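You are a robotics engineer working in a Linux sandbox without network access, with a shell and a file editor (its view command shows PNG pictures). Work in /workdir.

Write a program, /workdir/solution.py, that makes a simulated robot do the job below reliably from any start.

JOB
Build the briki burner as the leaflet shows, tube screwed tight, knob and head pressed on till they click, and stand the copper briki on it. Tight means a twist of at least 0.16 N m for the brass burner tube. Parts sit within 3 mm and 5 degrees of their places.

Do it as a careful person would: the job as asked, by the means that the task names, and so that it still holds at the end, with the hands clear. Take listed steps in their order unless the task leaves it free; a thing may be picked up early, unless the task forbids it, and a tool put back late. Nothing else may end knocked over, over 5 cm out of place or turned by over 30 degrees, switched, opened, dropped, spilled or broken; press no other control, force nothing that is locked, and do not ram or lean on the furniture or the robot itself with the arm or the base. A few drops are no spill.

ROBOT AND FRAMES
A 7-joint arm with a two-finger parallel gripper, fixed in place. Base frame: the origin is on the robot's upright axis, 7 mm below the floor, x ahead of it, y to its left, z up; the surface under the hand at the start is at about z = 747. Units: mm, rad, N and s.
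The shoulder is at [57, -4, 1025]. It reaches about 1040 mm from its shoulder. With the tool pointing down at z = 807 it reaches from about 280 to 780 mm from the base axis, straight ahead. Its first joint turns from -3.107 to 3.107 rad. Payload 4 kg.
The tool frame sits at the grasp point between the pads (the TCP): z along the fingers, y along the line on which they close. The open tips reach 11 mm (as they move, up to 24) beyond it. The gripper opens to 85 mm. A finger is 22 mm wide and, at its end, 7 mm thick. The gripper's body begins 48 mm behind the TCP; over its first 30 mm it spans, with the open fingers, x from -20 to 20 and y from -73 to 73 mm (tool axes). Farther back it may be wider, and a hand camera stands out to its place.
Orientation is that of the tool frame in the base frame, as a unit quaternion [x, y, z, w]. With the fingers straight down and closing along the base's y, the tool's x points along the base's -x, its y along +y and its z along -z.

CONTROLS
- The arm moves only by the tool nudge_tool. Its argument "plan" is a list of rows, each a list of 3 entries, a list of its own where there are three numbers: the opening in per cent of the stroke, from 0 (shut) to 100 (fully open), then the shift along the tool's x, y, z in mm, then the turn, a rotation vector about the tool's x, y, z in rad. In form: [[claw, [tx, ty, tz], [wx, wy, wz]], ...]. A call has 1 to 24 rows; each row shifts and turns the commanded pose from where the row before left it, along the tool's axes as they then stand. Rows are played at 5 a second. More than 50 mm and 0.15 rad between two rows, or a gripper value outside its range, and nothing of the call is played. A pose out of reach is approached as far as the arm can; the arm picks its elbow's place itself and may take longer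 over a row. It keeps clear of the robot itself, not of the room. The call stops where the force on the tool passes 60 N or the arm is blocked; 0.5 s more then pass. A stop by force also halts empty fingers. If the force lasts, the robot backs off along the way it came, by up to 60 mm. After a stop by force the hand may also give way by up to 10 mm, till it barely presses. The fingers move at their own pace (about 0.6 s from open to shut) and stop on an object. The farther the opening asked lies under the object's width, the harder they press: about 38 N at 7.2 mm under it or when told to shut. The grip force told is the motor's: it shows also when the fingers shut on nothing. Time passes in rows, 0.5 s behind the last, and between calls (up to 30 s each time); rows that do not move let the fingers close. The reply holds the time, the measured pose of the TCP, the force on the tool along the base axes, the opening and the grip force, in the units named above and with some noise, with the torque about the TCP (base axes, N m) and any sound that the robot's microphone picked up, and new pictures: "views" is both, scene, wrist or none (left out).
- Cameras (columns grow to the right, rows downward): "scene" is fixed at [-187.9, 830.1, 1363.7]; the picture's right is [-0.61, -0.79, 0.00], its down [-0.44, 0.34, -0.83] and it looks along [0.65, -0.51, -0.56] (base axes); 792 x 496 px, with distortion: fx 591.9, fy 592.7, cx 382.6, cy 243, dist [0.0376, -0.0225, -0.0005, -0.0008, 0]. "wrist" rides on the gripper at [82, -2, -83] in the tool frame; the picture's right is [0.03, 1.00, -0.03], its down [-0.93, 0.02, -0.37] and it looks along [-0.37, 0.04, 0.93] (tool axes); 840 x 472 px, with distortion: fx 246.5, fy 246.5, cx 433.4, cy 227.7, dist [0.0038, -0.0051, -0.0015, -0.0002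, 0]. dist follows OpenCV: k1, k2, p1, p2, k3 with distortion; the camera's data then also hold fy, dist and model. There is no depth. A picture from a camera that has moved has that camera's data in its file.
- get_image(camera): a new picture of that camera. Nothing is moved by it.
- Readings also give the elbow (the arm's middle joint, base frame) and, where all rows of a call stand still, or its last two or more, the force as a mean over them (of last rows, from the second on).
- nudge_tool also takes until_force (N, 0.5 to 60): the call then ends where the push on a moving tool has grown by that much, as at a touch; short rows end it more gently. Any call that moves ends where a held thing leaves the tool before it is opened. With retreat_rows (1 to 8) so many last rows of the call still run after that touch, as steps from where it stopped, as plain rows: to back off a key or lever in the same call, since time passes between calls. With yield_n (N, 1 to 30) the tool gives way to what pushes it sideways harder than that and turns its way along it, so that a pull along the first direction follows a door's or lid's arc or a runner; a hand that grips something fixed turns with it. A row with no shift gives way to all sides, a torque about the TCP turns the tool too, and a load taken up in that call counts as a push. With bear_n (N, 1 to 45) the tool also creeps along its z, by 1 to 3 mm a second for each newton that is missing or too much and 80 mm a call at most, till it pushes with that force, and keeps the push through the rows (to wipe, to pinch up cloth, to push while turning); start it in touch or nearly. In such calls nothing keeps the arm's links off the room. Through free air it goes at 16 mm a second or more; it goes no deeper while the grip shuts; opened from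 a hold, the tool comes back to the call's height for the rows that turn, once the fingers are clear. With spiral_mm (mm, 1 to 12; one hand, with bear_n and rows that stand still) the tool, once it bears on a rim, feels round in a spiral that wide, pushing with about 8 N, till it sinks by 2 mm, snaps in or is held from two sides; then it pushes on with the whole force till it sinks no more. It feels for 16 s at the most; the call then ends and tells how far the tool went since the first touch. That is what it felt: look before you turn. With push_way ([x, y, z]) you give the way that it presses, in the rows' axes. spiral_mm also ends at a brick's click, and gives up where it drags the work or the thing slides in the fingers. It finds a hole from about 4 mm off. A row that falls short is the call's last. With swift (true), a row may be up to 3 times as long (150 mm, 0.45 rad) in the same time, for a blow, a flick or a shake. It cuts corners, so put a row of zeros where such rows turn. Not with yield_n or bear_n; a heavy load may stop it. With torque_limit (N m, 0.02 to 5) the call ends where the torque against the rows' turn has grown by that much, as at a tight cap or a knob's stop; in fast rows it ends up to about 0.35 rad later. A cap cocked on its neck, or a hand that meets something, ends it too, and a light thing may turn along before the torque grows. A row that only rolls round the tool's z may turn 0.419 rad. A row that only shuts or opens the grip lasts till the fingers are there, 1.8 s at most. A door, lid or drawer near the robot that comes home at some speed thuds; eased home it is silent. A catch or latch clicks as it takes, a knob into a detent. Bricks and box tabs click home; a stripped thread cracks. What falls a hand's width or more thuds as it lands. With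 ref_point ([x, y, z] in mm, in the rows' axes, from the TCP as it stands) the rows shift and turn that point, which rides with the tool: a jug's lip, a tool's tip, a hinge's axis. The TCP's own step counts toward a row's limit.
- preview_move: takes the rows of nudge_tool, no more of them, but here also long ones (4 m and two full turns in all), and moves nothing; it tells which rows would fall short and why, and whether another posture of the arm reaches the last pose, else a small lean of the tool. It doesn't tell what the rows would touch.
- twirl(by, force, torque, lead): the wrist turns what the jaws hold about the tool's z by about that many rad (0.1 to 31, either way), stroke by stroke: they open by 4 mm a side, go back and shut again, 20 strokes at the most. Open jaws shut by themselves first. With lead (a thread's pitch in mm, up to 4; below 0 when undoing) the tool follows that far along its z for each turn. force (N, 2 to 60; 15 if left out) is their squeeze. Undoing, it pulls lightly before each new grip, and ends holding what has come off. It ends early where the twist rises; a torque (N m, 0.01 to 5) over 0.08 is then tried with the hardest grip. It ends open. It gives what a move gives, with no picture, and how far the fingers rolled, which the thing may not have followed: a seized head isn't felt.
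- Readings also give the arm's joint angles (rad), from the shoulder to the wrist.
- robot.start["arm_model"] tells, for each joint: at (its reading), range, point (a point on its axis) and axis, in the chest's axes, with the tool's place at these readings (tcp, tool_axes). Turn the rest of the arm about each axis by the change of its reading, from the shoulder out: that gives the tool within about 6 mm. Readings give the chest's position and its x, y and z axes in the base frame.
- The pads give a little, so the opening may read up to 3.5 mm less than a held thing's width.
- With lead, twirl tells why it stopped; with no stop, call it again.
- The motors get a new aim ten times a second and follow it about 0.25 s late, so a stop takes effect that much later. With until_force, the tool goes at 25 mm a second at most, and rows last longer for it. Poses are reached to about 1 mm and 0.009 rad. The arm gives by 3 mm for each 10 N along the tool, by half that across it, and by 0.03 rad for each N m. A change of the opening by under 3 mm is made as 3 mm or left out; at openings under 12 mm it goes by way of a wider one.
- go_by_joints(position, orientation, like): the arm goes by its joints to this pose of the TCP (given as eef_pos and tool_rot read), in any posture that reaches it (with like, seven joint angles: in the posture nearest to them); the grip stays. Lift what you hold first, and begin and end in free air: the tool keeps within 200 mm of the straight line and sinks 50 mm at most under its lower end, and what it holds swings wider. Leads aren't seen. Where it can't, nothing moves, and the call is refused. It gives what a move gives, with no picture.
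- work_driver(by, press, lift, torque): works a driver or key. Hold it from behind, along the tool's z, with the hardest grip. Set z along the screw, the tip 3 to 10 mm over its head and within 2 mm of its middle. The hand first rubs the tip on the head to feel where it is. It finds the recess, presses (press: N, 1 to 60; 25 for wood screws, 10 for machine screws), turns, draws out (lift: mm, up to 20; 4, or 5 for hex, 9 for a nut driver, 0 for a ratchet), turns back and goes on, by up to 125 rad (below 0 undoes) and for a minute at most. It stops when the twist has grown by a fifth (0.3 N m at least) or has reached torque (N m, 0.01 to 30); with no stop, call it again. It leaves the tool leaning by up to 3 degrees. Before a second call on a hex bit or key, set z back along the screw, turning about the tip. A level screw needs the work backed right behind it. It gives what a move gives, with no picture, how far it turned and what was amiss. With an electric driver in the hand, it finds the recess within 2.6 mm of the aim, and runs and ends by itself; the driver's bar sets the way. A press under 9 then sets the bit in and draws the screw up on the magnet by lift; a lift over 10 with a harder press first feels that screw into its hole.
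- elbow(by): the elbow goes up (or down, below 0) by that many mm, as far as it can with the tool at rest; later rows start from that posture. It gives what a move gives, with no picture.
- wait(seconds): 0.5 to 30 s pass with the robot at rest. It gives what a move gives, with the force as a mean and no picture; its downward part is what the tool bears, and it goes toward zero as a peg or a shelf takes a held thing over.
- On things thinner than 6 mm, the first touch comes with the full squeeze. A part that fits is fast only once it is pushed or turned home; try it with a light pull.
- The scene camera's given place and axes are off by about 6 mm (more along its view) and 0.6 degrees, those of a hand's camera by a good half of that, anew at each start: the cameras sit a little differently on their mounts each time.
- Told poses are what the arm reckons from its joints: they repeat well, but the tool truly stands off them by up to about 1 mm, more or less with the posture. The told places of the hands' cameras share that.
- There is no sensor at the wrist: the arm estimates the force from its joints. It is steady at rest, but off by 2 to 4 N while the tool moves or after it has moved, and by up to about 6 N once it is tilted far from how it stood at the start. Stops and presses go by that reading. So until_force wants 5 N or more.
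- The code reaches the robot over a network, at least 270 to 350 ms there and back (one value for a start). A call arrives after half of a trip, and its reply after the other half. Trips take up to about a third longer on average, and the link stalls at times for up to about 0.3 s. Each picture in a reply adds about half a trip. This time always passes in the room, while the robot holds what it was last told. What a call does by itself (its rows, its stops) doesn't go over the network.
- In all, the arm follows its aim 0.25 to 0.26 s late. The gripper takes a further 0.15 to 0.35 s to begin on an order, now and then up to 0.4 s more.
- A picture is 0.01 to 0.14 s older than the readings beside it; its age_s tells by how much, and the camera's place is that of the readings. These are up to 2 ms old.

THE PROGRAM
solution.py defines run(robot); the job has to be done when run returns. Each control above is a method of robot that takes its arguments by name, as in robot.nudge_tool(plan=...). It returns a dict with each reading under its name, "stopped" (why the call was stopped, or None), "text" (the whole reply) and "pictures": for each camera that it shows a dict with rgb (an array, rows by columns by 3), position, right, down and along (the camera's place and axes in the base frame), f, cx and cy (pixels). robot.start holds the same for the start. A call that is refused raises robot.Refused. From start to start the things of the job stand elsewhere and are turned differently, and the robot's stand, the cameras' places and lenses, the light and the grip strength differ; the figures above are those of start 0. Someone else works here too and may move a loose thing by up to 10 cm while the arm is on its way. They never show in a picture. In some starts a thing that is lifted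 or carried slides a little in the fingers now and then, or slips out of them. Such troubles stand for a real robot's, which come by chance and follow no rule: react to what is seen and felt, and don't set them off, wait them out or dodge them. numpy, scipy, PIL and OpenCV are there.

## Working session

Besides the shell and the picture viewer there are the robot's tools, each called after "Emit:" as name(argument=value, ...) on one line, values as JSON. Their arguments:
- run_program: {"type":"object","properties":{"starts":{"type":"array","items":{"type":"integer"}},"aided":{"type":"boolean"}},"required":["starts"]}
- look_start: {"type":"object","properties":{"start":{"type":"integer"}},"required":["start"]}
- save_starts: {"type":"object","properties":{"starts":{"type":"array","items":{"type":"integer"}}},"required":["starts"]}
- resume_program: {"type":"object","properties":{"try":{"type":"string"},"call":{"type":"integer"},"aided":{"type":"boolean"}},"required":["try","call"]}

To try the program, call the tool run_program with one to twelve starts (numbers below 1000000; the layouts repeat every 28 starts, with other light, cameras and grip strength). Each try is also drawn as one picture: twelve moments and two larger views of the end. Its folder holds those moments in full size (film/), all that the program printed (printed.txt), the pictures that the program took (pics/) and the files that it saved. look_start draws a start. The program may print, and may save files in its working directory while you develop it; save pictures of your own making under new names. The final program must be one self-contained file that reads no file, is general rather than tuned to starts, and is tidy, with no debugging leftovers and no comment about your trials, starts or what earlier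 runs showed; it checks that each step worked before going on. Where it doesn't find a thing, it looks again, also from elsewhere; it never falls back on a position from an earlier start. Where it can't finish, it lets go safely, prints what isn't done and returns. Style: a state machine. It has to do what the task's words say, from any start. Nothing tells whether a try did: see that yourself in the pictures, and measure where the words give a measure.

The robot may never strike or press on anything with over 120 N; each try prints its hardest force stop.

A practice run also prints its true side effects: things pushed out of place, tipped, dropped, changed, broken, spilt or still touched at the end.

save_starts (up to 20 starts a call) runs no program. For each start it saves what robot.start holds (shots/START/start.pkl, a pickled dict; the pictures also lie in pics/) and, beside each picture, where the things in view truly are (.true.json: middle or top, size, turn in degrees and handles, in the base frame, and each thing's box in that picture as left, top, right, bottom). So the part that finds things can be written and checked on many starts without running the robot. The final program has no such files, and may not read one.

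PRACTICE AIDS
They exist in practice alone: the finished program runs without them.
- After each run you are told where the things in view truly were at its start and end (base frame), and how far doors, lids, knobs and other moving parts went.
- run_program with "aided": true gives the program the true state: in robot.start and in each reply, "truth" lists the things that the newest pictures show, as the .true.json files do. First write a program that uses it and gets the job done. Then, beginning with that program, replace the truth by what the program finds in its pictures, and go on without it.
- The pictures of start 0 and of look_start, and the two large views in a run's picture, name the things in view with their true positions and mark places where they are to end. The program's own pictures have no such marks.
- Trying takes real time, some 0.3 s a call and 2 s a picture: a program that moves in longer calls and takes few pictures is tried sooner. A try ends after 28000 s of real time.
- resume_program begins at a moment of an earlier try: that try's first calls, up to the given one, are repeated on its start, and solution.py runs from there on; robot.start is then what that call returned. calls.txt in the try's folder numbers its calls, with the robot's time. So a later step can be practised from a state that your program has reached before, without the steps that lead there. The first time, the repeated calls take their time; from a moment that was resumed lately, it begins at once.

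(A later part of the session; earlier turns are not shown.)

```bash
cd /workdir; cat src/a_head.py src/b_arm.py
```

```text
"""Builds the briki burner and stands the briki on it.

A state machine takes the leaflet's steps in order: knob, tube, wind shield, head,
three pot supports, briki. Each part is found by its colour, measured by fitting its
outline to pictures from the hand camera, and seated by feel.

Lengths are in mm. The parts' dimensions are those that go with a tank 150 mm wide;
the scale of the set at hand is measured.
"""
import contextlib
import functools
import itertools
import operator
import re

import cv2
import numpy as np
from scipy import ndimage
from scipy.optimize import least_squares
from scipy.spatial import ConvexHull, cKDTree
from scipy.spatial.transform import Rotation

X, Y, Z = np.eye(3)
TAU = 2 * np.pi
by_rating = operator.itemgetter(0)


class Setback(Exception):
    """A step did not work out and has to be taken up again."""


class Refusal(Setback):
    """The robot would not make a move."""


# ---------------------------------------------------------------- geometry

def norm(v):
    return np.linalg.norm(v, axis=-1)


def unit(v):
    return v / np.maximum(norm(v), 1e-9)[..., None]


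def wrap(angle):
    return (angle + np.pi) % TAU - np.pi


def heading(angle):
    return np.array([np.cos(angle), np.sin(angle), 0.0])


def bearing(v):
    return np.arctan2(v[1], v[0])


def turn(vector):
    return Rotation.from_rotvec(vector).as_matrix()


def turn_of(matrix):
    return Rotation.from_matrix(matrix).as_rotvec()


def about_y(angle):
    c, s = np.cos(angle), np.sin(angle)
    return np.array([[c, 0, s], [0, 1, 0], [-s, 0, c]])


def about_z(angle):
    c, s = np.cos(angle), np.sin(angle)
    return np.array([[c, -s, 0], [s, c, 0], [0, 0, 1]])


def fingers_down(yaw):
    """The tool's axes with the fingers down and the camera standing out towards yaw."""
    return about_z(yaw) @ np.diag([1.0, -1.0, -1.0])


class Pose:
    """A place p and axes R (as columns)."""

    def __init__(self, p=(0, 0, 0), R=None):
        self.p = np.array(p, float)
        self.R = np.eye(3) if R is None else R

    def __call__(self, points):
        return np.asarray(points) @ self.R.T + self.p

    def __matmul__(self, other):
        return Pose(self(other.p), self.R @ other.R)

    def __add__(self, shift):
        return Pose(self.p + shift, self.R)

    def inverse(self):
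        return Pose(-self.p @ self.R, self.R.T)

    def turned(self, R, pivot):
        return Pose(pivot + R @ (self.p - pivot), R @ self.R)

    @property
    def axis(self):
        return self.R[:, 2]

    @property
    def yaw(self):
        return bearing(self.R[:, 0])

    @property
    def tilt(self):
        return np.arccos(np.clip(self.R[2, 2], -1, 1))


# ---------------------------------------------------------------- the arm

STROKE = 85.0
CAMERA_IN_TOOL = np.array([80.0, 0.0, -82.0])


def tip_reach(opening):
    """How far the finger tips stand beyond the TCP at this opening."""
    return np.sqrt(57.15 ** 2 - (opening / 2 - 5.4) ** 2) - 32.85


class Kinematics:
    """Shoulder, elbow and wrist of the arm, with the link lengths of its model."""

    SIDE_STEPS = (-11.8, 12.9)

    def __init__(self, start):
        model = start["arm_model"]
        point = np.array(model["point"])
        axis = np.array(model["axis"])
        self.shoulder = np.array(start["chest position"]) + [*point[0, :2], point[1, 2]]
        self.upper = abs((point[3] - point[1]) @ axis[2])
        self.fore = abs((point[5] - point[3]) @ axis[4])
        self.hand = norm(model["tcp"] - point[5])
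        self.low, self.high = np.array(model["range"]).T

    def chain(self, q):
        """The elbow, the wrist and the tool's pose at these joint angles."""
        R = about_z(q[0]) @ about_y(q[1])
        elbow = self.shoulder + R @ [0, self.SIDE_STEPS[0], self.upper]
        R = R @ about_z(-q[2]) @ about_y(q[3])
        wrist = elbow + R @ [0, self.SIDE_STEPS[1], self.fore]
        R = R @ about_z(-q[4]) @ about_y(q[5]) @ about_z(np.pi - q[6])
        return elbow, wrist, Pose(wrist + self.hand * R[:, 2], R)

    def postures(self, pose):
        """The joint angles for a pose with the elbow up, for both ways of bending the wrist."""
        w = pose.p - self.hand * pose.axis - self.shoulder
        bend = np.clip((w @ w - self.upper ** 2 - self.fore ** 2) / (2 * self.upper * self.fore), -1, 1)
        q1, q4 = bearing(w), np.arccos(bend)
        q2 = np.arccos(w[2] / norm(w)) - np.arctan2(self.fore * np.sin(q4), self.upper + self.fore * bend)
        m = (about_z(q1) @ about_y(q2 + q4)).T @ pose.R
        q5, q6, q7 = -np.arctan2(m[1, 2], m[0, 2]), np.arccos(np.clip(m[2, 2], -1, 1)), np.arctan2(m[2, 1], m[2, 0])
        return np.array([[q1, q2, 0, q4, q5, q6, q7], [q1, q2, 0, q4, wrap(q5 + np.pi), -q6, wrap(q7 + np.pi)]])

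    def leeway(self, q):
        """How far joint angles stay from their ends and from awkward postures; below 0 they won't do."""
        return min((q - self.low).min() - 0.1, (self.high - q).min() - 0.1,
                   q[3] - 0.22, 2.3 - abs(q[4]), abs(q[5]) - 0.2)

    def solve(self, pose):
        return max(self.postures(pose), key=self.leeway)

    def nearest(self, pose, joints):
        return min(self.postures(pose), key=lambda q: abs(q - joints).sum())

    def slack(self, pose):
        return self.leeway(self.solve(pose))

    def legs(self, first, last):
        """Postures on the way between two others, so close that the tool runs nearly straight between them."""
        for count in range(1, 6):
            way = np.linspace(first, last, 2 * count + 1)
            places = np.array([self.chain(q)[2].p for q in way])
            bulge = places[1::2] - (places[:-1:2] + places[2::2]) / 2
            if norm(bulge).max() < 130 and bulge[:, 2].min() > -35:
                break
        return way[2::2]

    def outward(self, point):
        return bearing(point - self.shoulder)

    def raised(self, pose, rise):
        """The pose so much higher; drawn in as far as the reach demands, and righted as far as the wrist does."""
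        pose = pose + rise * Z
        for _ in range(12):
            wrist = pose.p - self.hand * pose.axis - self.shoulder
            reach = np.sqrt(max((0.992 * (self.upper + self.fore)) ** 2 - wrist[2] ** 2, 0))
            drawn = pose + min(0, reach - norm(wrist[:2])) * heading(bearing(wrist))
            if self.postures(drawn)[0, 5] < self.high[5] - 0.06:
                break
            pose = pose.turned(turn(0.08 * np.cross(pose.axis, -Z)), pose.p)
        return drawn


class Arm:
    """Moves the tool and keeps the newest readings."""

    TWIST = 0.25  # N m: what a thread is tightened with
    RIPPLE = 0.12  # N m: how far a single reading of the torque may be off

    def __init__(self, robot):
        self.robot = robot
        self.kinematics = Kinematics(robot.start)
        self.reply = robot.start
        self.opening = min(STROKE, self.width)
        self.aim = self.pose
        self.last_holding = self.pose.p
        self.clicked = False

    @property
    def pose(self):
        return Pose(self.reply["eef_pos"], Rotation.from_quat(self.reply["tool_rot"]).as_matrix())

    @property
    def joints(self):
        return np.array(self.reply["joint angles"])

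    @property
    def width(self):
        return self.reply["grip_width"]

    @property
    def force(self):
        return np.array(self.reply.get("mean force", self.reply["force"]))

    def call(self, control, **arguments):
        try:
            self.reply = getattr(self.robot, control)(**arguments)
        except self.robot.Refused as refusal:
            raise Refusal(f"{control} was refused: {refusal}") from None
        self.aim = self.pose
        if self.width > 3:
            self.last_holding = self.pose.p
        for sound in re.findall("snap|click|pop", str(self.reply.get("heard"))):
            self.clicked = sound != "pop"
        if "left the tool" in str(self.reply["stopped"]):
            raise Setback("it slipped out of the fingers")
        return self.reply

    def row(self, shift=(0, 0, 0), twist=(0, 0, 0)):
        return [100 * self.opening / STROKE, [float(v) for v in shift], [float(v) for v in twist]]

    def play(self, rows, **options):
        """Plays rows; tells whether they were stopped."""
        for first in range(0, len(rows), 24):
            if self.call("nudge_tool", plan=rows[first:first + 24], **options)["stopped"]:
                return True
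        return False

    def arrive(self, goal):
        """If the tool is as near the goal as the arm's steps allow, the goal is what it aims at."""
        if norm(self.pose.p - goal.p) < 1.6 and norm(turn_of(goal.R.T @ self.pose.R)) < 0.015:
            self.aim = goal

    def go(self, goal, step, **options):
        """Goes straight for the goal in rows no more than step long; tells whether it was stopped."""
        here = self.aim
        shift, twist = goal.p - here.p, turn_of(here.R.T @ goal.R)
        count = int(max(norm(shift) / step, norm(twist) / 0.12)) + 1
        return self.play([self.row(shift @ here.R @ turn(twist * i / count) / count, twist / count)
                          for i in range(count)], **options)

    def move(self, goal, step=25.0):
        """Goes straight to the goal through free air."""
        for _ in range(3):
            if norm(goal.p - self.aim.p) < 0.3 and norm(turn_of(goal.R.T @ self.aim.R)) < 0.005:
                return
            if self.go(goal, step) or norm(self.force) > 18:
                raise Setback("the hand met something on its way")
            self.arrive(goal)
        if norm(self.pose.p - goal.p) > 10:
            raise Setback("the hand did not get where it was sent")

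    def feel(self, goal, force=7.0, step=3.0):
        """Goes slowly to the goal; tells whether it touched something on the way."""
        stopped = self.go(goal, step, until_force=force)
        self.arrive(goal)
        return stopped

    def bear(self, force, **options):
        """Presses straight down with so many newtons."""
        self.play([self.row()] * 8, bear_n=force, push_way=(-Z @ self.pose.R).tolist(), **options)

    def push(self, force):
        """Pushes down till the force is reached, or till the work has clicked and sits firm; then eases off.

        The arm gives outward under load, so each step also steers it back onto its line.
        """
        line = self.pose
        down = -Z - 0.15 * heading(self.kinematics.outward(line.p))

        def creep(way):
            here = self.pose
            shift = (line.p - here.p) * [1, 1, 0] + way * down
            self.play([self.row(shift @ here.R, turn_of(here.R.T @ line.R)), self.row()])

        for _ in range(4 + int(force / 2)):
            if self.force[2] > (min(force, 20) if self.clicked else force):
                break
            creep(3)
        for _ in range(8):
            if self.force[2] < 5:
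                break
            creep(-min(0.7 * self.force[2], 12))

    def twirl(self, angle, torque=TWIST):
        """Screws what is between the fingers; tells how far they rolled, and the twist that stopped them, if any."""
        self.opening = self.width + 10
        reply = self.call("twirl", by=float(angle), force=20, torque=torque, lead=float(1.5 * np.sign(angle)))
        stopped = str(reply["stopped"])
        if "nothing" in stopped:
            raise Setback("it is no longer between the fingers")
        slip = re.search(r"about ([\d.]+) N m", stopped)
        return reply["fingers rolled"], float(slip[1]) if slip else torque * ("twist" in stopped)

    def wrench(self):
        """Turns on while pressing down, so that the table holds the work; tells the twist reached."""
        self.grip(0)
        self.bear(20)
        readings = []
        for angle in [0] * 4 + [0.025] * 16:
            self.play([self.row(twist=angle * Z), self.row()])
            readings.append(self.reply["wrist_torque"][2])
            twist = max(np.mean(readings[-3:]), readings[-1] - self.RIPPLE) - np.mean(readings[:4])
            if twist > self.TWIST:
                break
        self.bear(1)
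        return twist

    def rise(self, height):
        self.move(self.kinematics.raised(self.aim, height), 12)

    def swing(self, goal, posture):
        """Goes to the goal by the joints. Where the arm finds no way in one go, it first goes a part of it."""
        for share in (1, 0.55, 1, 0.98, 0.3, 1, 0.75, 0.98, 0.15, 1, 0.45, 0.98):
            q = self.joints + share * (posture - self.joints)
            stop = goal if share == 1 else self.kinematics.chain(q)[2]
            with contextlib.suppress(Refusal):
                self.call("go_by_joints", position=stop.p.tolist(), like=q.tolist(),
                          orientation=Rotation.from_matrix(stop.R).as_quat().tolist())
                if self.reply["stopped"] or norm(self.pose.p - stop.p) > 10:
                    raise Setback("the arm was stopped on its way")
                if share > 0.9:
                    self.arrive(goal)
                    return
        raise Refusal("the arm finds no way there")

    def grip(self, opening):
        aim = self.aim
        self.opening = float(np.clip(opening, 0, STROKE))
        self.play([self.row()] * 2)
        self.arrive(aim)
```

```bash
cd /workdir; grep -n "STATE\|PRINT" runs/056_start163/out.txt | sed -n '30,110p' | tr '\n' ';' | cut -c1-3000; echo; cat tmp/v.sh tmp/o.sh; ls runs/056_start163 runs/056_start163/pics | head -30
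```

```text
174:STATE pick tube;179:STATE carry tube;184:STATE lower tube;194:STATE screw tube;207:PRINT tube: turned by 20 rad, to a twist of 0.25 N m;214:STATE check tube;217:STATE go_on tube;218:PRINT tube: in its place;219:STATE choose shield;221:STATE approach shield;227:STATE pick shield;232:STATE carry shield;235:PRINT shield: it slipped out of the fingers;236:STATE recover shield;239:STATE find shield;244:STATE choose shield;246:STATE approach shield;252:STATE pick shield;257:STATE carry shield;262:PRINT shield: it slipped out of the fingers;263:STATE recover shield;266:STATE find shield;271:STATE choose shield;273:STATE approach shield;279:STATE pick shield;284:STATE carry shield;289:STATE lower shield;296:STATE release shield;299:STATE check shield;302:STATE go_on shield;303:PRINT shield: in its place;304:STATE choose head;306:STATE approach head;313:STATE pick head;318:STATE carry head;323:STATE lower head;337:STATE release head;340:STATE check head;343:STATE press head;362:STATE check head;365:STATE go_on head;366:PRINT head: clicked home;367:STATE choose support 1;369:STATE approach support 1;375:STATE pick support 1;380:STATE carry support 1;385:STATE lower support 1;394:STATE release support 1;397:STATE check support 1;400:STATE go_on support 1;401:PRINT support 1: in its place;402:STATE choose support 2;404:STATE approach support 2;411:STATE pick support 2;416:STATE carry support 2;421:STATE lower support 2;430:STATE release support 2;433:STATE check support 2;436:STATE go_on support 2;437:PRINT support 2: in its place;438:STATE choose support 3;441:STATE approach support 3;448:STATE pick support 3;453:STATE carry support 3;457:STATE lower support 3;472:PRINT support 3: it did not go into its seat;473:STATE recover support 3;483:STATE carry support 3;484:PRINT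 support 3: there is no way to put it there;485:STATE recover support 3;488:STATE carry support 3;489:PRINT support 3: there is no way to put it there;490:STATE recover support 3;493:STATE carry support 3;494:PRINT support 3: there is no way to put it there;495:STATE recover support 3;497:STATE carry support 3;498:PRINT support 3: there is no way to put it there;499:STATE recover support 3;501:STATE carry support 3;502:PRINT support 3: there is no way to put it there;

#!/bin/sh
# v.sh RUN from : log without calls
grep -vE "REFUSED|^  #|^      \|" /workdir/runs/$1/out.txt | sed -n "/$2/,\$p" | sed 's/np.float64//g; s/\.0,/,/g; s/\.0\]/]/g' | tr -s ' ' | cut -c1-${W:-170} | grep -vE "^STATE (approach|pick|carry|lower|release|go_on|recover|choose)"
#!/bin/sh
# o.sh RUN [from-pattern] [to-pattern]
f=$(ls -d /workdir/runs/$1* | head -1)/out.txt
sed -n "/${2:-.}/,/${3:-ZZZZ}/p" $f | sed 's/np.float64//g; s/array//g' | tr -s ' ' | cut -c1-${W:-170}
runs/056_start163:
calls.txt
film
film.png
log.pkl
out.txt
pics
printed.txt
solution.py

runs/056_start163/pics:
000_scene.json
000_scene.png
000_wrist.json
000_wrist.png
003_wrist.json
003_wrist.png
005_wrist.json
005_wrist.png
008_wrist.json
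008_wrist.png
010_wrist.json
010_wrist.png
013_wrist.json
013_wrist.png
015_wrist.json
015_wrist.png
018_wrist.json
018_wrist.png
020_wrist.json
```

```bash
cd /workdir; W=260 tmp/o.sh 056_start158 "STATE screw tube" "STATE find tube" | head -30
```

```text
STATE screw tube
 #85 bear<screw {'bear_n': 10} t223 [482.9, 467.9, 856.2] F [-1.5, -1.1, 8.7] w 22.3 q3 0.01
 #86 twirl<screw {'by': 20.0, 'force': 20, 'torque': 0.1, 'lead': 1.5} t258 [483.1, 468.2, 852.1] F [0.0, 0.3, 0.4] w 0.0 q3 -0.08
 | fingers rolled: 6.283
 | strokes: 3
 | stopped: the grip shut on nothing
PRINT tube: it is no longer between the fingers
STATE recover tube
 #87 go<move<rise t260 [482.5, 467.9, 902.0] F [-0.9, 0.3, 0.1] w 32.0 q3 -0.09
STATE find tube
STATE screw tube
 #90 grip<screw t269 [424.7, 435.2, 952.3] F [0.6, 1.4, 0.4] w 40.0 q3 -0.04
 #91 swing<travel<screw t273 [424.0, 432.3, 902.8] F [0.7, 0.1, 1.6] w 40.0 q3 0.02
 #92 go<move<close_on t274 [424.0, 431.8, 886.2] F [0.1, 0.8, 1.7] w 40.0 q3 0.02
 #93 go<feel<close_on {'until_force': 10} t277 [424.0, 431.7, 850.5] F [0.8, 1.8, 0.7] w 40.0 q3 0.01
 #94 grip<close_on<screw t279 [424.5, 432.2, 851.6] F [0.1, 1.2, 0.3] w 22.3 q3 0.01
 #95 bear<screw {'bear_n': 10} t281 [424.5, 432.2, 851.5] F [-2.0, -1.5, 10.0] w 22.3 q3 0.01
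 #96 twirl<screw {'by': 20.0, 'force': 20, 'torque': 0.1, 'lead': 1.5} t344 [424.6, 432.4, 847.5] F [0.4, 0.9, 1.5] w 34.4 q3 0.67
 | fingers rolled: 16.232
 | strokes: 6
 #97 twirl<screw {'by': 20.0, 'force': 20, 'torque': 0.1, 'lead': 1.5} t382 [424.4, 432.7, 846.6] F [1.1, 1.0, -0.8] w 34.4 q3 0.23
 | fingers rolled: 5.184
 | strokes: 4
 | stopped: the twist at the wrist rose to the torque asked for
 #98 twirl<tighten<screw {'by': 0.45, 'force': 20, 'torque': 0.25, 'lead': 1.5} t394 [424.7, 432.4, 846.8] F [0.4, 1.2, 1.0] w 34.4 q3 0.33
 | fingers rolled: 0.175
 | strokes: 2
 | stopped: the twist at the wrist rose to the torque asked for
PRINT tube: turned by 21 rad, to a twist of 0.25 N m
 #99 grip<screw t396 [424.7, 432.4, 846.8] F [0.5, 1.2, 1.0] w 39.2 q3 0.33
```

```bash
cd /workdir; W=200 tmp/o.sh 056_start163 "STATE choose support 1" "no way to put" | head -130; cat tmp/rp.py
```

```text
STATE choose support 1
grasp seats 1.47 0.00
STATE approach support 1
 #182 grip<approach t567 [553.8, 346.7, 948.4] F [-0.2, 0.7, 0.2] w 24.9 q3 -0.01
 #183 swing<travel<approach t570 [707.8, 197.6, 944.5] F [-0.1, 1.4, -0.6] w 24.9 q3 0.07
sight block [0.38 0.05 0. 0. ] q 0.99 in 0.97 shown 0.51 ERR [ 0.5 -0.1 0. ] -179.9 tilt 0
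 #184 go<move<approach t572 [711.4, 198.9, 880.0] F [-0.1, 1.2, 0.7] w 24.9 q3 -0.01
sight block [ 0.05 -0.21 0. -0. ] q 0.99 in 0.97 shown 0.58 ERR [ 0.5 -0.3 0. ] -179.9 tilt 0
STATE pick support 1
 #185 go<move<close_on t574 [711.6, 199.0, 869.5] F [0.3, 1.2, 1.4] w 24.9 q3 -0.01
 #186 go<feel<close_on {'until_force': 10} t577 [711.4, 198.7, 834.4] F [-0.6, 0.6, 0.7] w 24.9 q3 -0.01
 #187 grip<close_on<pick t578 [711.3, 198.8, 834.4] F [-1.0, 1.0, 0.8] w 6.4 q3 -0.01
 #188 go<move<rise t580 [711.2, 198.7, 879.3] F [-0.2, 1.4, -0.7] w 6.4 q3 -0.01
STATE carry support 1
 #189 go<move<travel t582 [708.1, 198.4, 939.6] F [-1.3, 1.0, -0.8] w 6.4 q3 -0.00
 #190 swing<travel<carry t586 [555.0, 286.2, 981.0] F [-0.4, 0.8, -0.2] w 6.4 q3 -0.05
 TRUE support 1 [ 0.32 0.04 -0.75] tilt 0 vs 0 w 6.4
tank [-0.12 -0.1 0. 0. ] q 1.00 n 89 shown 0.64 ERR [ 0.3 -0.2 0. ] -0.1 tilt 0
STATE lower support 1
 #191 go<feel<lower {'until_force': 9} t590 [555.6, 286.4, 920.5] F [-0.1, 1.1, -0.9] w 6.4 q3 -0.03
 TRUE support 1 [ 0.12 -0.57 -1.24] tilt 0 vs 0 w 6.4
tank [ 0.34 -0.08 0. 0. ] q 1.00 n 84 shown 0.46 ERR [ 0.6 -0.3 0. ] -0.1 tilt 0
 #192 go<feel<lower {'until_force': 7.0} t592 [555.3, 286.4, 914.6] F [-0.4, 1.0, -1.4] w 6.4 q3 -0.03
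 #193 go<feel<lower {'until_force': 7.0} t596 [555.2, 286.3, 874.2] F [-0.7, 0.3, -0.4] w 6.4 q3 -0.03
 | stopped in row 16: the force on the tool changed by as much as was asked; the commanded pose now lies on the row's line, as far along as the tool got
height -0.5 entry 25.8
 TRUE support 1 [ 0.32 -0.16 -0.59] tilt 0 vs 0 w 6.4
STATE release support 1
 #194 grip<release t598 [555.3, 286.3, 874.3] F [-0.8, 0.6, -0.4] w 12.1 q3 -0.04
 #195 go<move<rise t600 [555.0, 286.1, 924.1] F [-0.1, 0.4, -0.5] w 12.1 q3 -0.04
STATE check support 1
seated support 1 [-0.49 -0.17 0.02 0. ] q 0.93 in 0.98 shown 1.00 1 ERR [ 0. -0.6 0. ] -0.1 tilt 0
check [-0.49 -0.17 0.02] False
STATE go_on support 1
PRINT support 1: in its place
STATE choose support 2
grasp seats 0.75 0.13
STATE approach support 2
 #196 grip<approach t602 [555.0, 286.1, 924.1] F [0.1, 0.8, -0.2] w 24.9 q3 -0.04
 #197 go<move<travel t603 [555.2, 285.8, 944.4] F [-0.5, 2.4, 0.2] w 24.9 q3 -0.04
 #198 swing<travel<approach t608 [705.8, 242.3, 944.5] F [-0.2, 0.5, -0.2] w 24.9 q3 0.03
sight block [0.1 0.37 0. 0. ] q 1.00 in 0.97 shown 0.91 ERR [0.6 0. 0. ] -179.9 tilt 0
 #199 go<move<approach t610 [706.5, 242.0, 879.1] F [0.0, -0.2, -0.6] w 24.9 q3 0.03
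sight block [-0.17 -0.14 0. 0. ] q 1.00 in 0.97 shown 0.76 ERR [ 0.5 -0.1 0. ] -179.8 tilt 0
STATE pick support 2
 #200 go<move<close_on t612 [705.9, 242.3, 869.4] F [0.0, 0.3, -0.6] w 24.9 q3 0.03
 #201 go<feel<close_on {'until_force': 10} t615 [705.9, 242.1, 834.6] F [1.3, 1.2, 0.4] w 24.9 q3 0.03
 #202 grip<close_on<pick t617 [706.2, 241.9, 834.6] F [0.4, 0.8, -0.3] w 6.4 q3 0.03
 #203 go<move<rise t618 [706.6, 242.2, 879.9] F [-1.3, 0.8, -1.2] w 6.4 q3 0.03
STATE carry support 2
 #204 go<move<travel t620 [706.2, 242.1, 959.3] F [-0.4, 0.2, -2.2] w 6.4 q3 0.03
 #205 swing<travel<carry t624 [503.0, 377.2, 993.6] F [0.6, 0.0, -1.7] w 6.4 q3 0.02
 TRUE support 2 [-0.64 0.09 -0.4 ] tilt 1 vs 0 w 6.4
tank [-0.13 0.55 0. -0. ] q 1.00 n 59 shown 0.49 ERR [0.5 0.3 0. ] -0.1 tilt 0
STATE lower support 2
 #206 go<feel<lower {'until_force': 9} t629 [502.8, 376.8, 919.9] F [-0.2, 0.7, -0.3] w 6.4 q3 0.02
 TRUE support 2 [-0.58 -0.44 -1.1 ] tilt 1 vs 0 w 6.4
tank [-0.29 -0.46 0. 0. ] q 1.00 n 38 shown 0.23 ERR [ 0.2 -0.2 0. ] -0.1 tilt 0
 #207 go<feel<lower {'until_force': 7.0} t630 [501.9, 377.0, 914.2] F [0.0, -0.3, -0.5] w 6.4 q3 0.02
 #208 go<feel<lower {'until_force': 7.0} t635 [502.5, 377.3, 874.4] F [0.0, 0.0, 0.2] w 6.4 q3 0.03
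 | stopped in row 16: the force on the tool changed by as much as was asked; the commanded pose now lies on the row's line, as far along as the tool got
height -0.5 entry 25.8
 TRUE support 2 [-0.13 -0.16 -0.54] tilt 1 vs 0 w 6.4
STATE release support 2
 #209 grip<release t636 [502.3, 376.9, 874.4] F [0.0, 0.7, 0.1] w 12.1 q3 0.03
 #210 go<move<rise t638 [502.1, 376.8, 924.1] F [-0.6, 1.1, -1.1] w 12.1 q3 0.03
STATE check support 2
seated support 2 [ 0.83 -0.72 -2.38 0. ] q 0.90 in 0.98 shown 1.00 1 ERR [-0.2 0.2 -2.4] -0.1 tilt 2
check [ 0.83 -0.72 -2.38] False
STATE go_on support 2
PRINT support 2: in its place
STATE choose support 3
grasp seats inf None
grasp stands 0.24 0.00
STATE approach support 3
 #211 grip<approach t641 [502.2, 376.9, 923.9] F [-0.7, 1.0, -0.9] w 24.9 q3 0.03
 #212 go<move<travel t642 [502.0, 376.9, 943.9] F [-0.4, -0.6, 0.0] w 24.9 q3 0.03
 #213 swing<travel<approach t647 [716.4, 156.4, 944.0] F [-0.9, 0.1, 0.1] w 24.9 q3 -0.03
sight block [-0.01 -0.22 0. -0. ] q 1.00 in 0.98 shown 0.95 ERR [ 0.5 -0.3 0. ] -179.9 tilt 0
 #214 go<move<approach t649 [716.3, 156.2, 879.6] F [-0.6, 1.0, 1.0] w 24.9 q3 -0.03
sight block [-0.01 0.23 0. -0. ] q 1.00 in 0.98 shown 0.95 ERR [ 0.4 -0.1 0. ] -179.9 tilt 0
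STATE pick support 3
 #215 go<move<close_on t650 [716.3, 156.5, 869.4] F [-0.4, 1.5, -0.1] w 24.9 q3 -0.03
 #216 go<feel<close_on {'until_force': 10} t654 [715.8, 156.2, 833.9] F [-0.3, 1.3, 0.2] w 24.9 q3 -0.03
 #217 grip<close_on<pick t656 [715.9, 156.2, 834.4] F [-0.3, 1.2, 0.3] w 6.4 q3 -0.03
 #218 go<move<rise t657 [715.4, 156.2, 880.1] F [-0.4, 0.8, -1.7] w 6.4 q3 -0.03
STATE carry support 3
 #219 go<move<travel t660 [689.4, 236.7, 992.6] F [-0.1, 1.5, -0.3] w 6.4 q3 -0.02
 TRUE support 3 [ 3.33 0.76 35.87] tilt 3 vs 0 w 6.4
sight block [-0. 0. 0. -0.] q 0.96 in 0.94 shown 1.00 ERR [-0.5 -0.1 0. ] 179.6 tilt 0
STATE lower support 3
 #220 go<feel<lower {'until_force': 9} t666 [699.9, 246.4, 889.0] F [-0.6, 0.9, 0.8] w 6.4 q3 -0.02
 | stopped in row 24: the force on the tool changed by as much as was asked; the commanded pose now lies on the row's line, as far along as the tool got
 TRUE support 3 [ 1.62 1.25 35.31] tilt 5 vs 0 w 6.4
sight block [0.51 0.26 0. 0. ] q 1.00 in 0.93 shown 0.93 ERR [0. 0.2 0. ] 179.7 tilt 0
 #221 go<feel<lower {'until_force': 7.0} t668 [699.5, 246.0, 889.1] F [-0.4, 0.9, 0.8] w 6.4 q3 -0.02
 | stopped in row 4: the force on the tool changed by as much as was asked; the commanded pose now lies on the row's line, as far along as the tool got
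 #222 go<feel<lower {'until_force': 7.0} t670 [699.6, 246.1, 889.1] F [0.0, 0.7, 1.0] w 6.4 q3 -0.02
 | stopped in row 4: the force on the tool changed by as much as was asked; the commanded pose now lies on the row's line, as far along as the tool got
height 54.7 entry 20.6
 TRUE support 3 [ 2. 1.98 35.37] tilt 5 vs 0 w 6.4
 #223 bear<lower {'bear_n': 12, 'spiral_mm': 3} t687 [702.4, 243.8, 888.1] F [0.7, 1.1, 6.2] w 6.4 q3 -0.02
 | the tool went since the first touch: [2.4, -2.5, -0.9]
height 53.7
 TRUE support 3 [ 2.83 -0.02 34.53] tilt 3 vs 1 w 6.4
PRINT support 3: it did not go into its seat
STATE recover support 3
 #224 grip<recover t688 [702.4, 243.9, 888.1] F [0.7, 1.3, 6.4] w 6.4 q3 -0.02
 #225 go<move<rise t690 [701.4, 243.0, 931.3] F [0.3, -0.4, -1.3] w 6.4 q3 -0.01
 #226 go<move<rise t691 [701.6, 243.7, 938.1] F [-0.7, 1.2, -1.3] w 6.4 q3 -0.01
 #227 swing<travel<look_at t694 [656.2, 188.6, 1014.0] F [-0.2, 0.4, -1.7] w 6.4 q3 -0.00
 TRUE support 3 [ 3.3 -0.07 34.41] tilt 14 vs 17 w 6.4
spot block [([707.0, 204.0, 742.0], 0, 0.75), ([707.0, 204.0, 742.0], 0, 0.75), ([707.0, 204.0, 742.0], 0, 0.72)] ERR [-0.2 -0.3 0. ] -0.4 tilt 0
 #228 swing<travel<look_at t700 [676.2, 221.0, 1037.6] F [0.6, 0.5, -0.8] w 6.4 q3 -0.04
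 TRUE support 3 [ 3.68 0.21 33.89] tilt 3 vs 0 w 6.4
spot block [([707.0, 204.0, 742.0], 0, 0.69), ([707.0, 204.0, 742.0], 0, 0.69), ([707.0, 204.0, 742.0], 0, 0.68)] ERR [-0.3 -0. 0. ] -0.3 tilt 0
STATE carry support 3
PRINT support 3: there is no way to put it there
from dv import *
class End(Exception): pass
class Fake:
    class Refused(Exception): pass
    def __init__(s,L): s.L=L;s.start=L[0];s.i=0
    def __getattr__(s,name):
        def g(**k):
            s.i+=1
            if s.i>=len(s.L) or s.L[s.i]['name']!=name: raise End((s.i,name))
            return s.L[s.i]
        return g
def setup(run,L=None):
    """Job after take_stock, made from the logged survey, calibration views and table touch"""
    L=L or load(run);job=Job(Fake(L));b=job.bench;P=pics(L)
    n=next((k for k,p in enumerate(P) if k and 'survey' not in p[0] and 'measure' not in p[0]),len(P))
    V=lambda k:mkview(P[k][1],P[k][2],b.mount)
    if run.startswith('008'): n=len(P);sv=list(range(1,7))
    else: sv=[k for k in range(n) if 'survey' in P[k][0]][-6:]
    job.overview=[V(k) for k in sv];cv=itertools.cycle([V(k) for k in range(sv[-1]+1,n)])
    tt=[r for r in L if 'feel<touch_table' in r['tag'] or 'feel<measure' in r['tag']]
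    tz=tt[-1]['eef_pos'][2]-tip_reach(0) if tt else truth(L)['tank'][0]['foot_top_z'][0]-.4
    job.hand.look_at=lambda *a:next(cv);job.hand.touch_table=lambda:tz
    job.measure();job.take_stock();del job.hand.look_at
    return job,L,P,V
def cmap(job,extra=()):
    b=job.bench;c=b.clutter;im=cv2.applyColorMap(np.clip(c.heights*.85,0,255).astype(np.uint8),cv2.COLORMAP_JET);im[c.heights==0]=0;im[(c.heights==0)&c.table]=(0,60,0)
    im=cv2.resize(im,None,fx=3,fy=3,interpolation=0);px=lambda p:((p-c.cells[0,0])[...,1::-1]/5*3+1).astype(np.int32)
    for s in b.solids(b.places): cv2.polylines(im,[cv2.convexHull(px(s))],True,(255,255,255))
    for p in extra: cv2.circle(im,tuple(px(p).tolist()),4,(255,0,255),-1)
    return np.ascontiguousarray(im[::-1,::-1])[100:800,100:800]
import os
def cached(run):
    """like setup, but quick the second time"""
    f='/workdir/tmp/cal_%s.pkl'%run
    if not os.path.exists(f):
        q=QUIET[0];QUIET[0]=1;job,L,P,V=setup(run);QUIET[0]=q;b=job.bench
        pickle.dump((b.mount,b.table,b.scale,{n:(c,p.p,p.R) for n,(c,p) in b.places.items()},b.clutter.__dict__),open(f,'wb'));return job,L,P,V
    L=load(run);P=pics(L);job=Job(Fake(L));b=job.bench;b.mount[:],b.centre[2],s,pl,c=pickle.load(open(f,'rb'));b.rescale(s)
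    b.places={n:(c_,Pose(p,R)) for n,(c_,p,R) in pl.items()};b.clutter=Clutter.__new__(Clutter);b.clutter.__dict__.update(c)
    V=lambda k:mkview(P[k][1],P[k][2],b.mount)
    b.first_views=job.overview=[V(k) for k in range(1,7)];b.first_solids=b.solids(b.places)
    return job,L,P,V
def tr(r,kind): return [t for t in r.get('truth') or [] if t['name'].endswith(kind)]
```

View /workdir/runs/056_start163/film.png

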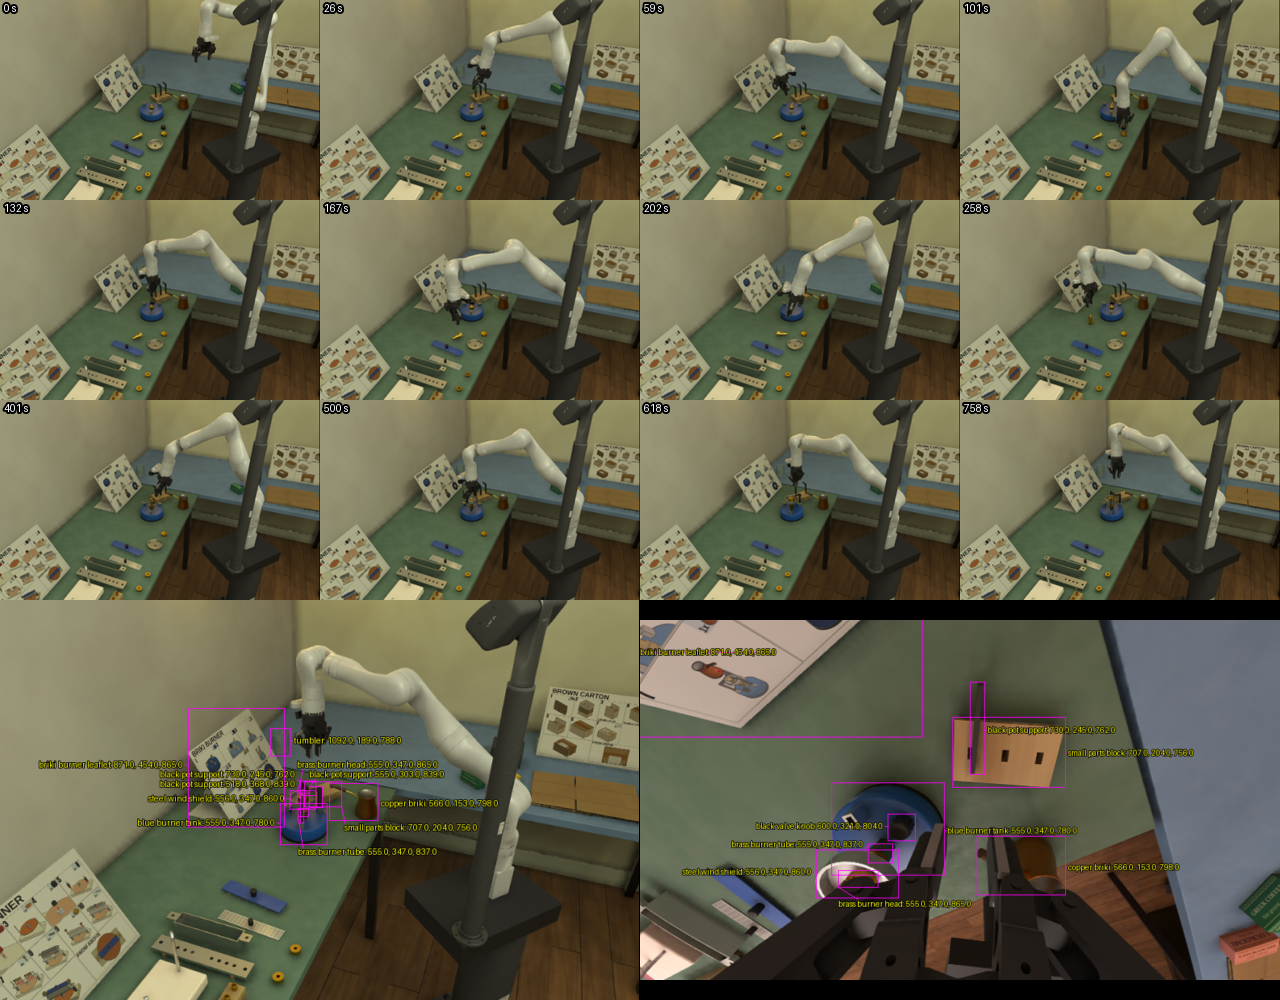

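```bash
cd /workdir
cat src/d_fit.py; cat tmp/sh.py; ls runs/056_start163/pics | tail -14
```

```text
# ---------------------------------------------------------------- pictures

def log_colours(rgb):
    """Red over green, blue over green and brightness, as logarithms."""
    level = np.log(np.maximum(rgb, 0) + 8.0)
    return np.stack([level[..., 0] - level[..., 1], level[..., 2] - level[..., 1], level.mean(-1)], -1)


def ramp(value, none, full):
    return np.clip((value - none) / (full - none), 0, 1)


# Each paint: how well log colours, taken against the table's, match it; and the way they change into it.
PAINTS = {
    "table": (lambda r, b, v: ramp(abs(r), 0.085, 0.045) * ramp(abs(b), 0.17, 0.09), (0, 0, 0)),
    "slate": (lambda r, b, v: ramp(b - r, 0.1, 0.18) * ramp(b - r, 0.75, 0.6), (0, 0, 0)),
    "blue": (lambda r, b, v: ramp(b - r, 0.3, 0.6), (-0.5, 1, 0)),
    "brass": (lambda r, b, v: ramp(r - b + 0.3 * np.maximum(v, 0), 0.3, 0.65), (1, -0.4, 0.1)),
    "black": (lambda r, b, v: ramp(r, 0.04, 0.1) * ramp(b, -0.5, -0.25) * ramp(v, 0.25, -0.1), (0.5, 0.3, -1)),
    "steel": (lambda r, b, v: ramp(r, 0.02, 0.07) * ramp(b, -0.1, 0) * ramp(v, -0.1, 0.15), (0.7, 0.5, 0.6)),
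    "wood": (lambda r, b, v: ramp(r - b, 0.15, 0.3) * ramp(b, -0.6, -0.4) * ramp(v, -0.6, -0.3), (1, -0.3, 0.5)),
    "copper": (lambda r, b, v: ramp(r, 0.07, 0.14) * ramp(v - r, 0.35, 0.05), (1, -0.2, -0.1)),
}
# Highlights outshine the outlines of these, so only their redness is gone by.
GLEAMING = ("brass", "copper")


def mean_of(arrays):
    return np.concatenate([[0.0], *arrays]).mean()


def hull(points):
    """Indices of the convex hull of 2D points; the inside lies to the left of its edges."""
    return cv2.convexHull(points.astype(np.float32), returnPoints=False)[:, 0]


def depth_within(polygon, points):
    """How far points lie inside a convex polygon; below 0 they are outside."""
    edge = np.roll(polygon, -1, 0) - polygon
    inward = unit(np.c_[-edge[:, 1], edge[:, 0]])
    return (points @ inward.T - (polygon * inward).sum(1)).min(-1)


class View:
    """A picture and its camera. mount is the shared correction of the hand camera's given place."""

    FIELD = 1.45

    def __init__(self, picture, mount=None, tool=None, opening=None):
        self.image = cv2.GaussianBlur(picture["rgb"].astype(np.float32), (0, 0), 0.7)
        self.size = np.array(self.image.shape[1::-1])
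        self.focal = np.array([picture["f"], picture.get("fy", picture["f"])])
        self.middle = np.array([picture["cx"], picture["cy"]])
        self.distortion = np.array(picture.get("dist", np.zeros(5)), float)
        self.given = Pose(picture["position"], np.column_stack([picture[k] for k in ("right", "down", "along")]))
        self.mount = np.zeros(6) if mount is None else mount
        self.tool = tool
        self.beside_fingers = self.uncovered([tool(solid) for solid in finger_solids(opening)] if tool else [], 3)

    @property
    def camera(self):
        return self.given @ Pose(self.mount[:3], turn(self.mount[3:]))

    def flat(self, points):
        """Where points fall on the plane one unit before the lens."""
        local = self.camera.inverse()(points)
        return local[..., :2] / np.maximum(local[..., 2:], 1.0)

    def pixels_of(self, flat):
        k1, k2, p1, p2, _ = self.distortion
        x, y = flat[..., 0], flat[..., 1]
        r = np.minimum(x * x + y * y, self.FIELD ** 2)
        gain = 1 + k1 * r + k2 * r * r
        return self.middle + self.focal * np.stack([x * gain + 2 * p1 * x * y + p2 * (r + 2 * x * x),
                                                    y * gain + 2 * p2 * x * y + p1 * (r + 2 * y * y)], -1)

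    def project(self, points):
        return self.pixels_of(self.flat(points))

    def uncovered(self, solids, margin):
        """A mask of the pixels that these solids leave free."""
        mask = np.ones(self.image.shape[:2], np.uint8)
        for solid in solids:
            flat = self.flat(solid)
            outline = [self.pixels_of(flat[hull(flat)]).astype(np.int32)]
            cv2.fillPoly(mask, outline, 0)
            cv2.polylines(mask, outline, True, 0, 2 * margin)
        return mask

    def shows(self, points, screens=()):
        """Which points are in the picture and not covered by the fingers or by the screens."""
        flat = self.flat(points)
        pixels = self.pixels_of(flat)
        inside = (norm(flat) < self.FIELD) & ((pixels > 4) & (pixels < self.size - 5)).all(-1)
        index = np.where(inside[..., None], pixels, 0).astype(int)
        mask = self.beside_fingers & self.uncovered(screens, 3) if len(screens) else self.beside_fingers
        return inside & (mask[index[..., 1], index[..., 0]] > 0)

    def sample(self, pixels, image=None):
        pixels = pixels.astype(np.float32)
        return cv2.remap(self.image if image is None else image, pixels[..., 0], pixels[..., 1],
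                         cv2.INTER_LINEAR, borderMode=cv2.BORDER_REPLICATE)

    def table_colour(self):
        colours = log_colours(self.image[::4, ::4]).reshape(-1, 3)
        green = colours[(colours[:, 0] < 0.03) & (colours[:, 0] + colours[:, 1] < -0.15) & (colours[:, 2] > 3.7)]
        if not len(green):
            return np.median(colours, 0)
        return np.median(green[green[:, 1] < np.percentile(green[:, 1], 12) + 0.1], 0)

    def colours(self, pixels):
        """The log colours at rows of pixels, taken against the table's."""
        return log_colours(self.sample(pixels)) - self.table_colour

    def painted(self, pixels, paint):
        return PAINTS[paint][0](*np.moveaxis(self.colours(pixels), -1, 0))

    def paint_on(self, points, paint, screens):
        """How well each of the points that are shown matches a paint."""
        return self.painted(self.project(points)[None], paint)[0][self.shows(points, screens)]

    def table_round(self, points, screens):
        """How well the picture matches the table just outside the outline of points, but for the screens."""
        points = points[hull(self.flat(points))]
        pixels = self.project(points)
        beyond = (pixels + 5 * unit(pixels - pixels.mean(0)))[None]
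        return self.painted(beyond, "table")[self.shows(points) & (self.sample(beyond, self.uncovered(screens, 3)) > 0)]


class Edges:
    """Points on the edges of a shape that one view shows, and where the picture has those edges."""

    STEP = 0.25

    def __init__(self, view, shape, pose, screens):
        self.view, self.paint = view, shape.paint
        flats = [view.flat(solid) for solid in shape.at(pose)]
        corners = [hull(flat) for flat in flats]
        loops = [(solid[index], 0, True) for solid, index in zip(shape.solids, corners)]
        if (view.camera.p - pose.p) @ pose.axis > 0:
            loops += [(loop[::-1], sign, False) for loop, sign in shape.marks if loop[0, 2] > 0]
        else:
            loops += [(loop, sign, False) for loop, sign in shape.marks if loop[0, 2] == 0]
        floor = pose(shape.corners)[:, 2].min() + shape.floor
        found = [np.zeros((0, 7))]
        for number, (loop, sign, outline) in enumerate(loops):
            points, normals = self.along(loop, pose)
            keep = np.ones(len(points), bool)
            if outline:
                keep = pose(points)[:, 2] > floor
                beyond = view.flat(pose(points)) + normals * 1.5 / view.focal[0]
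                for other, (flat, index) in enumerate(zip(flats, corners)):
                    if other != number:
                        keep &= depth_within(flat[index], beyond) < 0
            found.append(np.c_[points, normals, np.tile([sign, outline], (len(points), 1))][keep])
        found = np.vstack(found)
        self.expected = len(found)
        found = found[view.shows(pose(found[:, :3]), screens)]
        self.points, self.normals, self.signs, self.outline = found[:, :3], found[:, 3:5], found[:, 5:6], found[:, 6:]
        self.pixels = view.project(pose(self.points))

    def along(self, loop, pose):
        """Points about 3 pixels apart along a loop, with their outward normals in the picture."""
        closed = np.vstack([loop, loop[:1]])
        legs = np.diff(self.view.flat(pose(closed)), axis=0) * self.view.focal
        run = np.r_[0, np.cumsum(norm(legs))]
        count = int(np.clip(run[-1] / 3, 8, 160))
        at = (np.arange(count) + 0.5) * run[-1] / count
        leg = np.searchsorted(run, at) - 1
        share = (at - run[leg]) / (run[leg + 1] - run[leg])
        return closed[leg] + share[:, None] * (closed[leg + 1] - closed[leg]), unit(legs[leg][:, ::-1] * [1, -1])

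    def strengths(self, reach, by_tone):
        """Offsets along the normals, and how strong an edge of the right kind lies at each."""
        offsets = np.arange(-reach - 0.75, reach + 0.8, self.STEP)
        lines = self.pixels[:, None] + self.normals[:, None] * offsets[:, None]
        aside = self.normals[:, None, ::-1] * [1, -1]
        rgb = sum(self.view.sample(lines + k * aside) for k in (-1, 0, 1)) / 3
        change = (rgb[:, 6:] - rgb[:, :-6]) / (rgb.mean((1, 2), keepdims=True) + 20)
        of_mark = np.where(self.signs == 0, norm(change), 1.7 * self.signs * change[..., 0])
        tone = log_colours(rgb) @ PAINTS[self.paint][1]
        inward = tone[:, :-6] - tone[:, 6:]
        if by_tone:
            of_outline = 2 * inward
        elif self.paint in GLEAMING:
            of_outline = 4 * (change[..., 1] - change[..., 0])
        else:
            of_outline = norm(change) * (inward > 0)
        return offsets[3:-3], np.where(self.outline, of_outline, of_mark)

    def match(self, slide, reach):
        """Slides the whole pattern to where it fits best, then takes the best edge within reach of each point."""
        offsets, strength = self.strengths(slide + reach, by_tone=slide > 0)
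        centre = np.zeros(len(self.points))
        if slide:
            shifts = np.mgrid[-slide:slide + 1, -slide:slide + 1].reshape(2, -1).T
            shifts = shifts[norm(shifts) <= slide]
            index = np.rint((self.normals @ shifts.T - offsets[0]) / self.STEP).astype(int)
            score = np.take_along_axis(np.tanh(strength / 0.4), index, 1).mean(0)
            centre = self.normals @ shifts[np.argmax(score * (1 - 0.15 * norm(shifts) / slide))]
        strength = np.where(abs(offsets - centre[:, None]) <= reach, strength, 0)
        peak = strength.max(1, keepdims=True)
        near_peak = abs(offsets - offsets[strength.argmax(1)][:, None]) <= 1
        weight = np.maximum(strength - 0.75 * peak, 1e-9) * near_peak
        self.offsets = (weight * offsets).sum(1) / weight.sum(1)
        self.seen = peak[:, 0] > 0.06

    def misses(self, pose):
        """How many pixels each seen edge lies from where the pose puts it."""
        moved = self.view.project(pose(self.points)) - self.pixels
        return ((moved * self.normals).sum(1) - self.offsets)[self.seen]


class Fit:
    """Fits a shape to views. place turns parameters into a pose; spread tells how far each may stray from 0.

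    quality is the share of the visible edge points that the pictures bear out,
    count is their number, and shown their share of all edge points.
    inside tells how well the thing has its paint, outside how much bare table is seen round it.
    """

    def __init__(self, views, shape, place, spread, slide=10, screens=()):
        spread = np.array(spread, float)
        values = np.zeros(len(spread))
        for slide, reach in ((slide, 4), (slide // 2, 3), (0, 2), (0, 1.5)):
            edges = self.edges(views, shape, place(values * spread), screens, slide, reach)
            if edges:
                values = self.solve(edges, place, values, spread, reach / 3)
        self.values = values * spread
        self.pose = place(self.values)
        edges = self.edges(views, shape, self.pose, screens, 0, 3.5)
        self.count = sum(len(e.points) for e in edges)
        self.shown = self.count / max(1, sum(e.expected for e in edges))
        self.quality = sum((e.seen & (abs(e.offsets) < 1.1)).sum() for e in edges) / max(self.count, 12)
        self.inside = mean_of(e.view.paint_on(self.pose(shape.probes), shape.paint, screens) for e in edges)
        self.outside = mean_of(e.view.table_round(self.pose(shape.corners), screens) for e in edges)

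    @staticmethod
    def edges(views, shape, pose, screens, slide, reach):
        edges = [Edges(view, shape, pose, screens) for view in views]
        edges = [e for e in edges if len(e.points) >= 6]
        for e in edges:
            e.match(slide, reach)
        return edges

    @staticmethod
    def solve(edges, place, values, spread, softness):
        def residuals(values):
            pose = place(values * spread)
            miss = np.concatenate([e.misses(pose) for e in edges]) / softness
            return np.r_[np.sign(miss) * np.sqrt(np.log1p(miss ** 2)), values]

        return least_squares(residuals, values, method="lm", max_nfev=15 * (len(values) + 1)).x


# python3 sh.py RUN k1,k2,... [crop]  -> a.jpg   (k = wrist picture number, start picture = 0)
import sys
from ld import *
L=load(sys.argv[1]);P=pics(L);ks=[int(k) for k in sys.argv[2].split(',')];w=int(sys.argv[3]) if len(sys.argv)>3 else 840
ims=[]
for k in ks:
    im=(255*(bgr(P[k][1])/255)**.7).astype(np.uint8);h=min(472,w)
    im=im[236-h//2:236+h//2,420-w//2:420+w//2];z=min(1500/min(len(ks),4 if w<840 else 2)/w,3);im=cv2.resize(im,None,fx=z,fy=z,interpolation=cv2.INTER_CUBIC)
    cv2.putText(im,'%d %s'%(k,P[k][0][5:]),(4,16),0,.5,(0,255,255));ims.append(im)
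n=4 if w<840 else 2
ims+=[ims[0]*0]*(-len(ims)%n if len(ims)>n else 0)
cv2.imwrite('/workdir/tmp/a.jpg',np.vstack([np.hstack(ims[i:i+n]) for i in range(0,len(ims),n)]))
309_wrist.json
309_wrist.png
311_wrist.json
311_wrist.png
318_wrist.json
318_wrist.png
320_wrist.json
320_wrist.png
329_wrist.json
329_wrist.png
331_wrist.json
331_wrist.png
363_wrist.json
363_wrist.png
```

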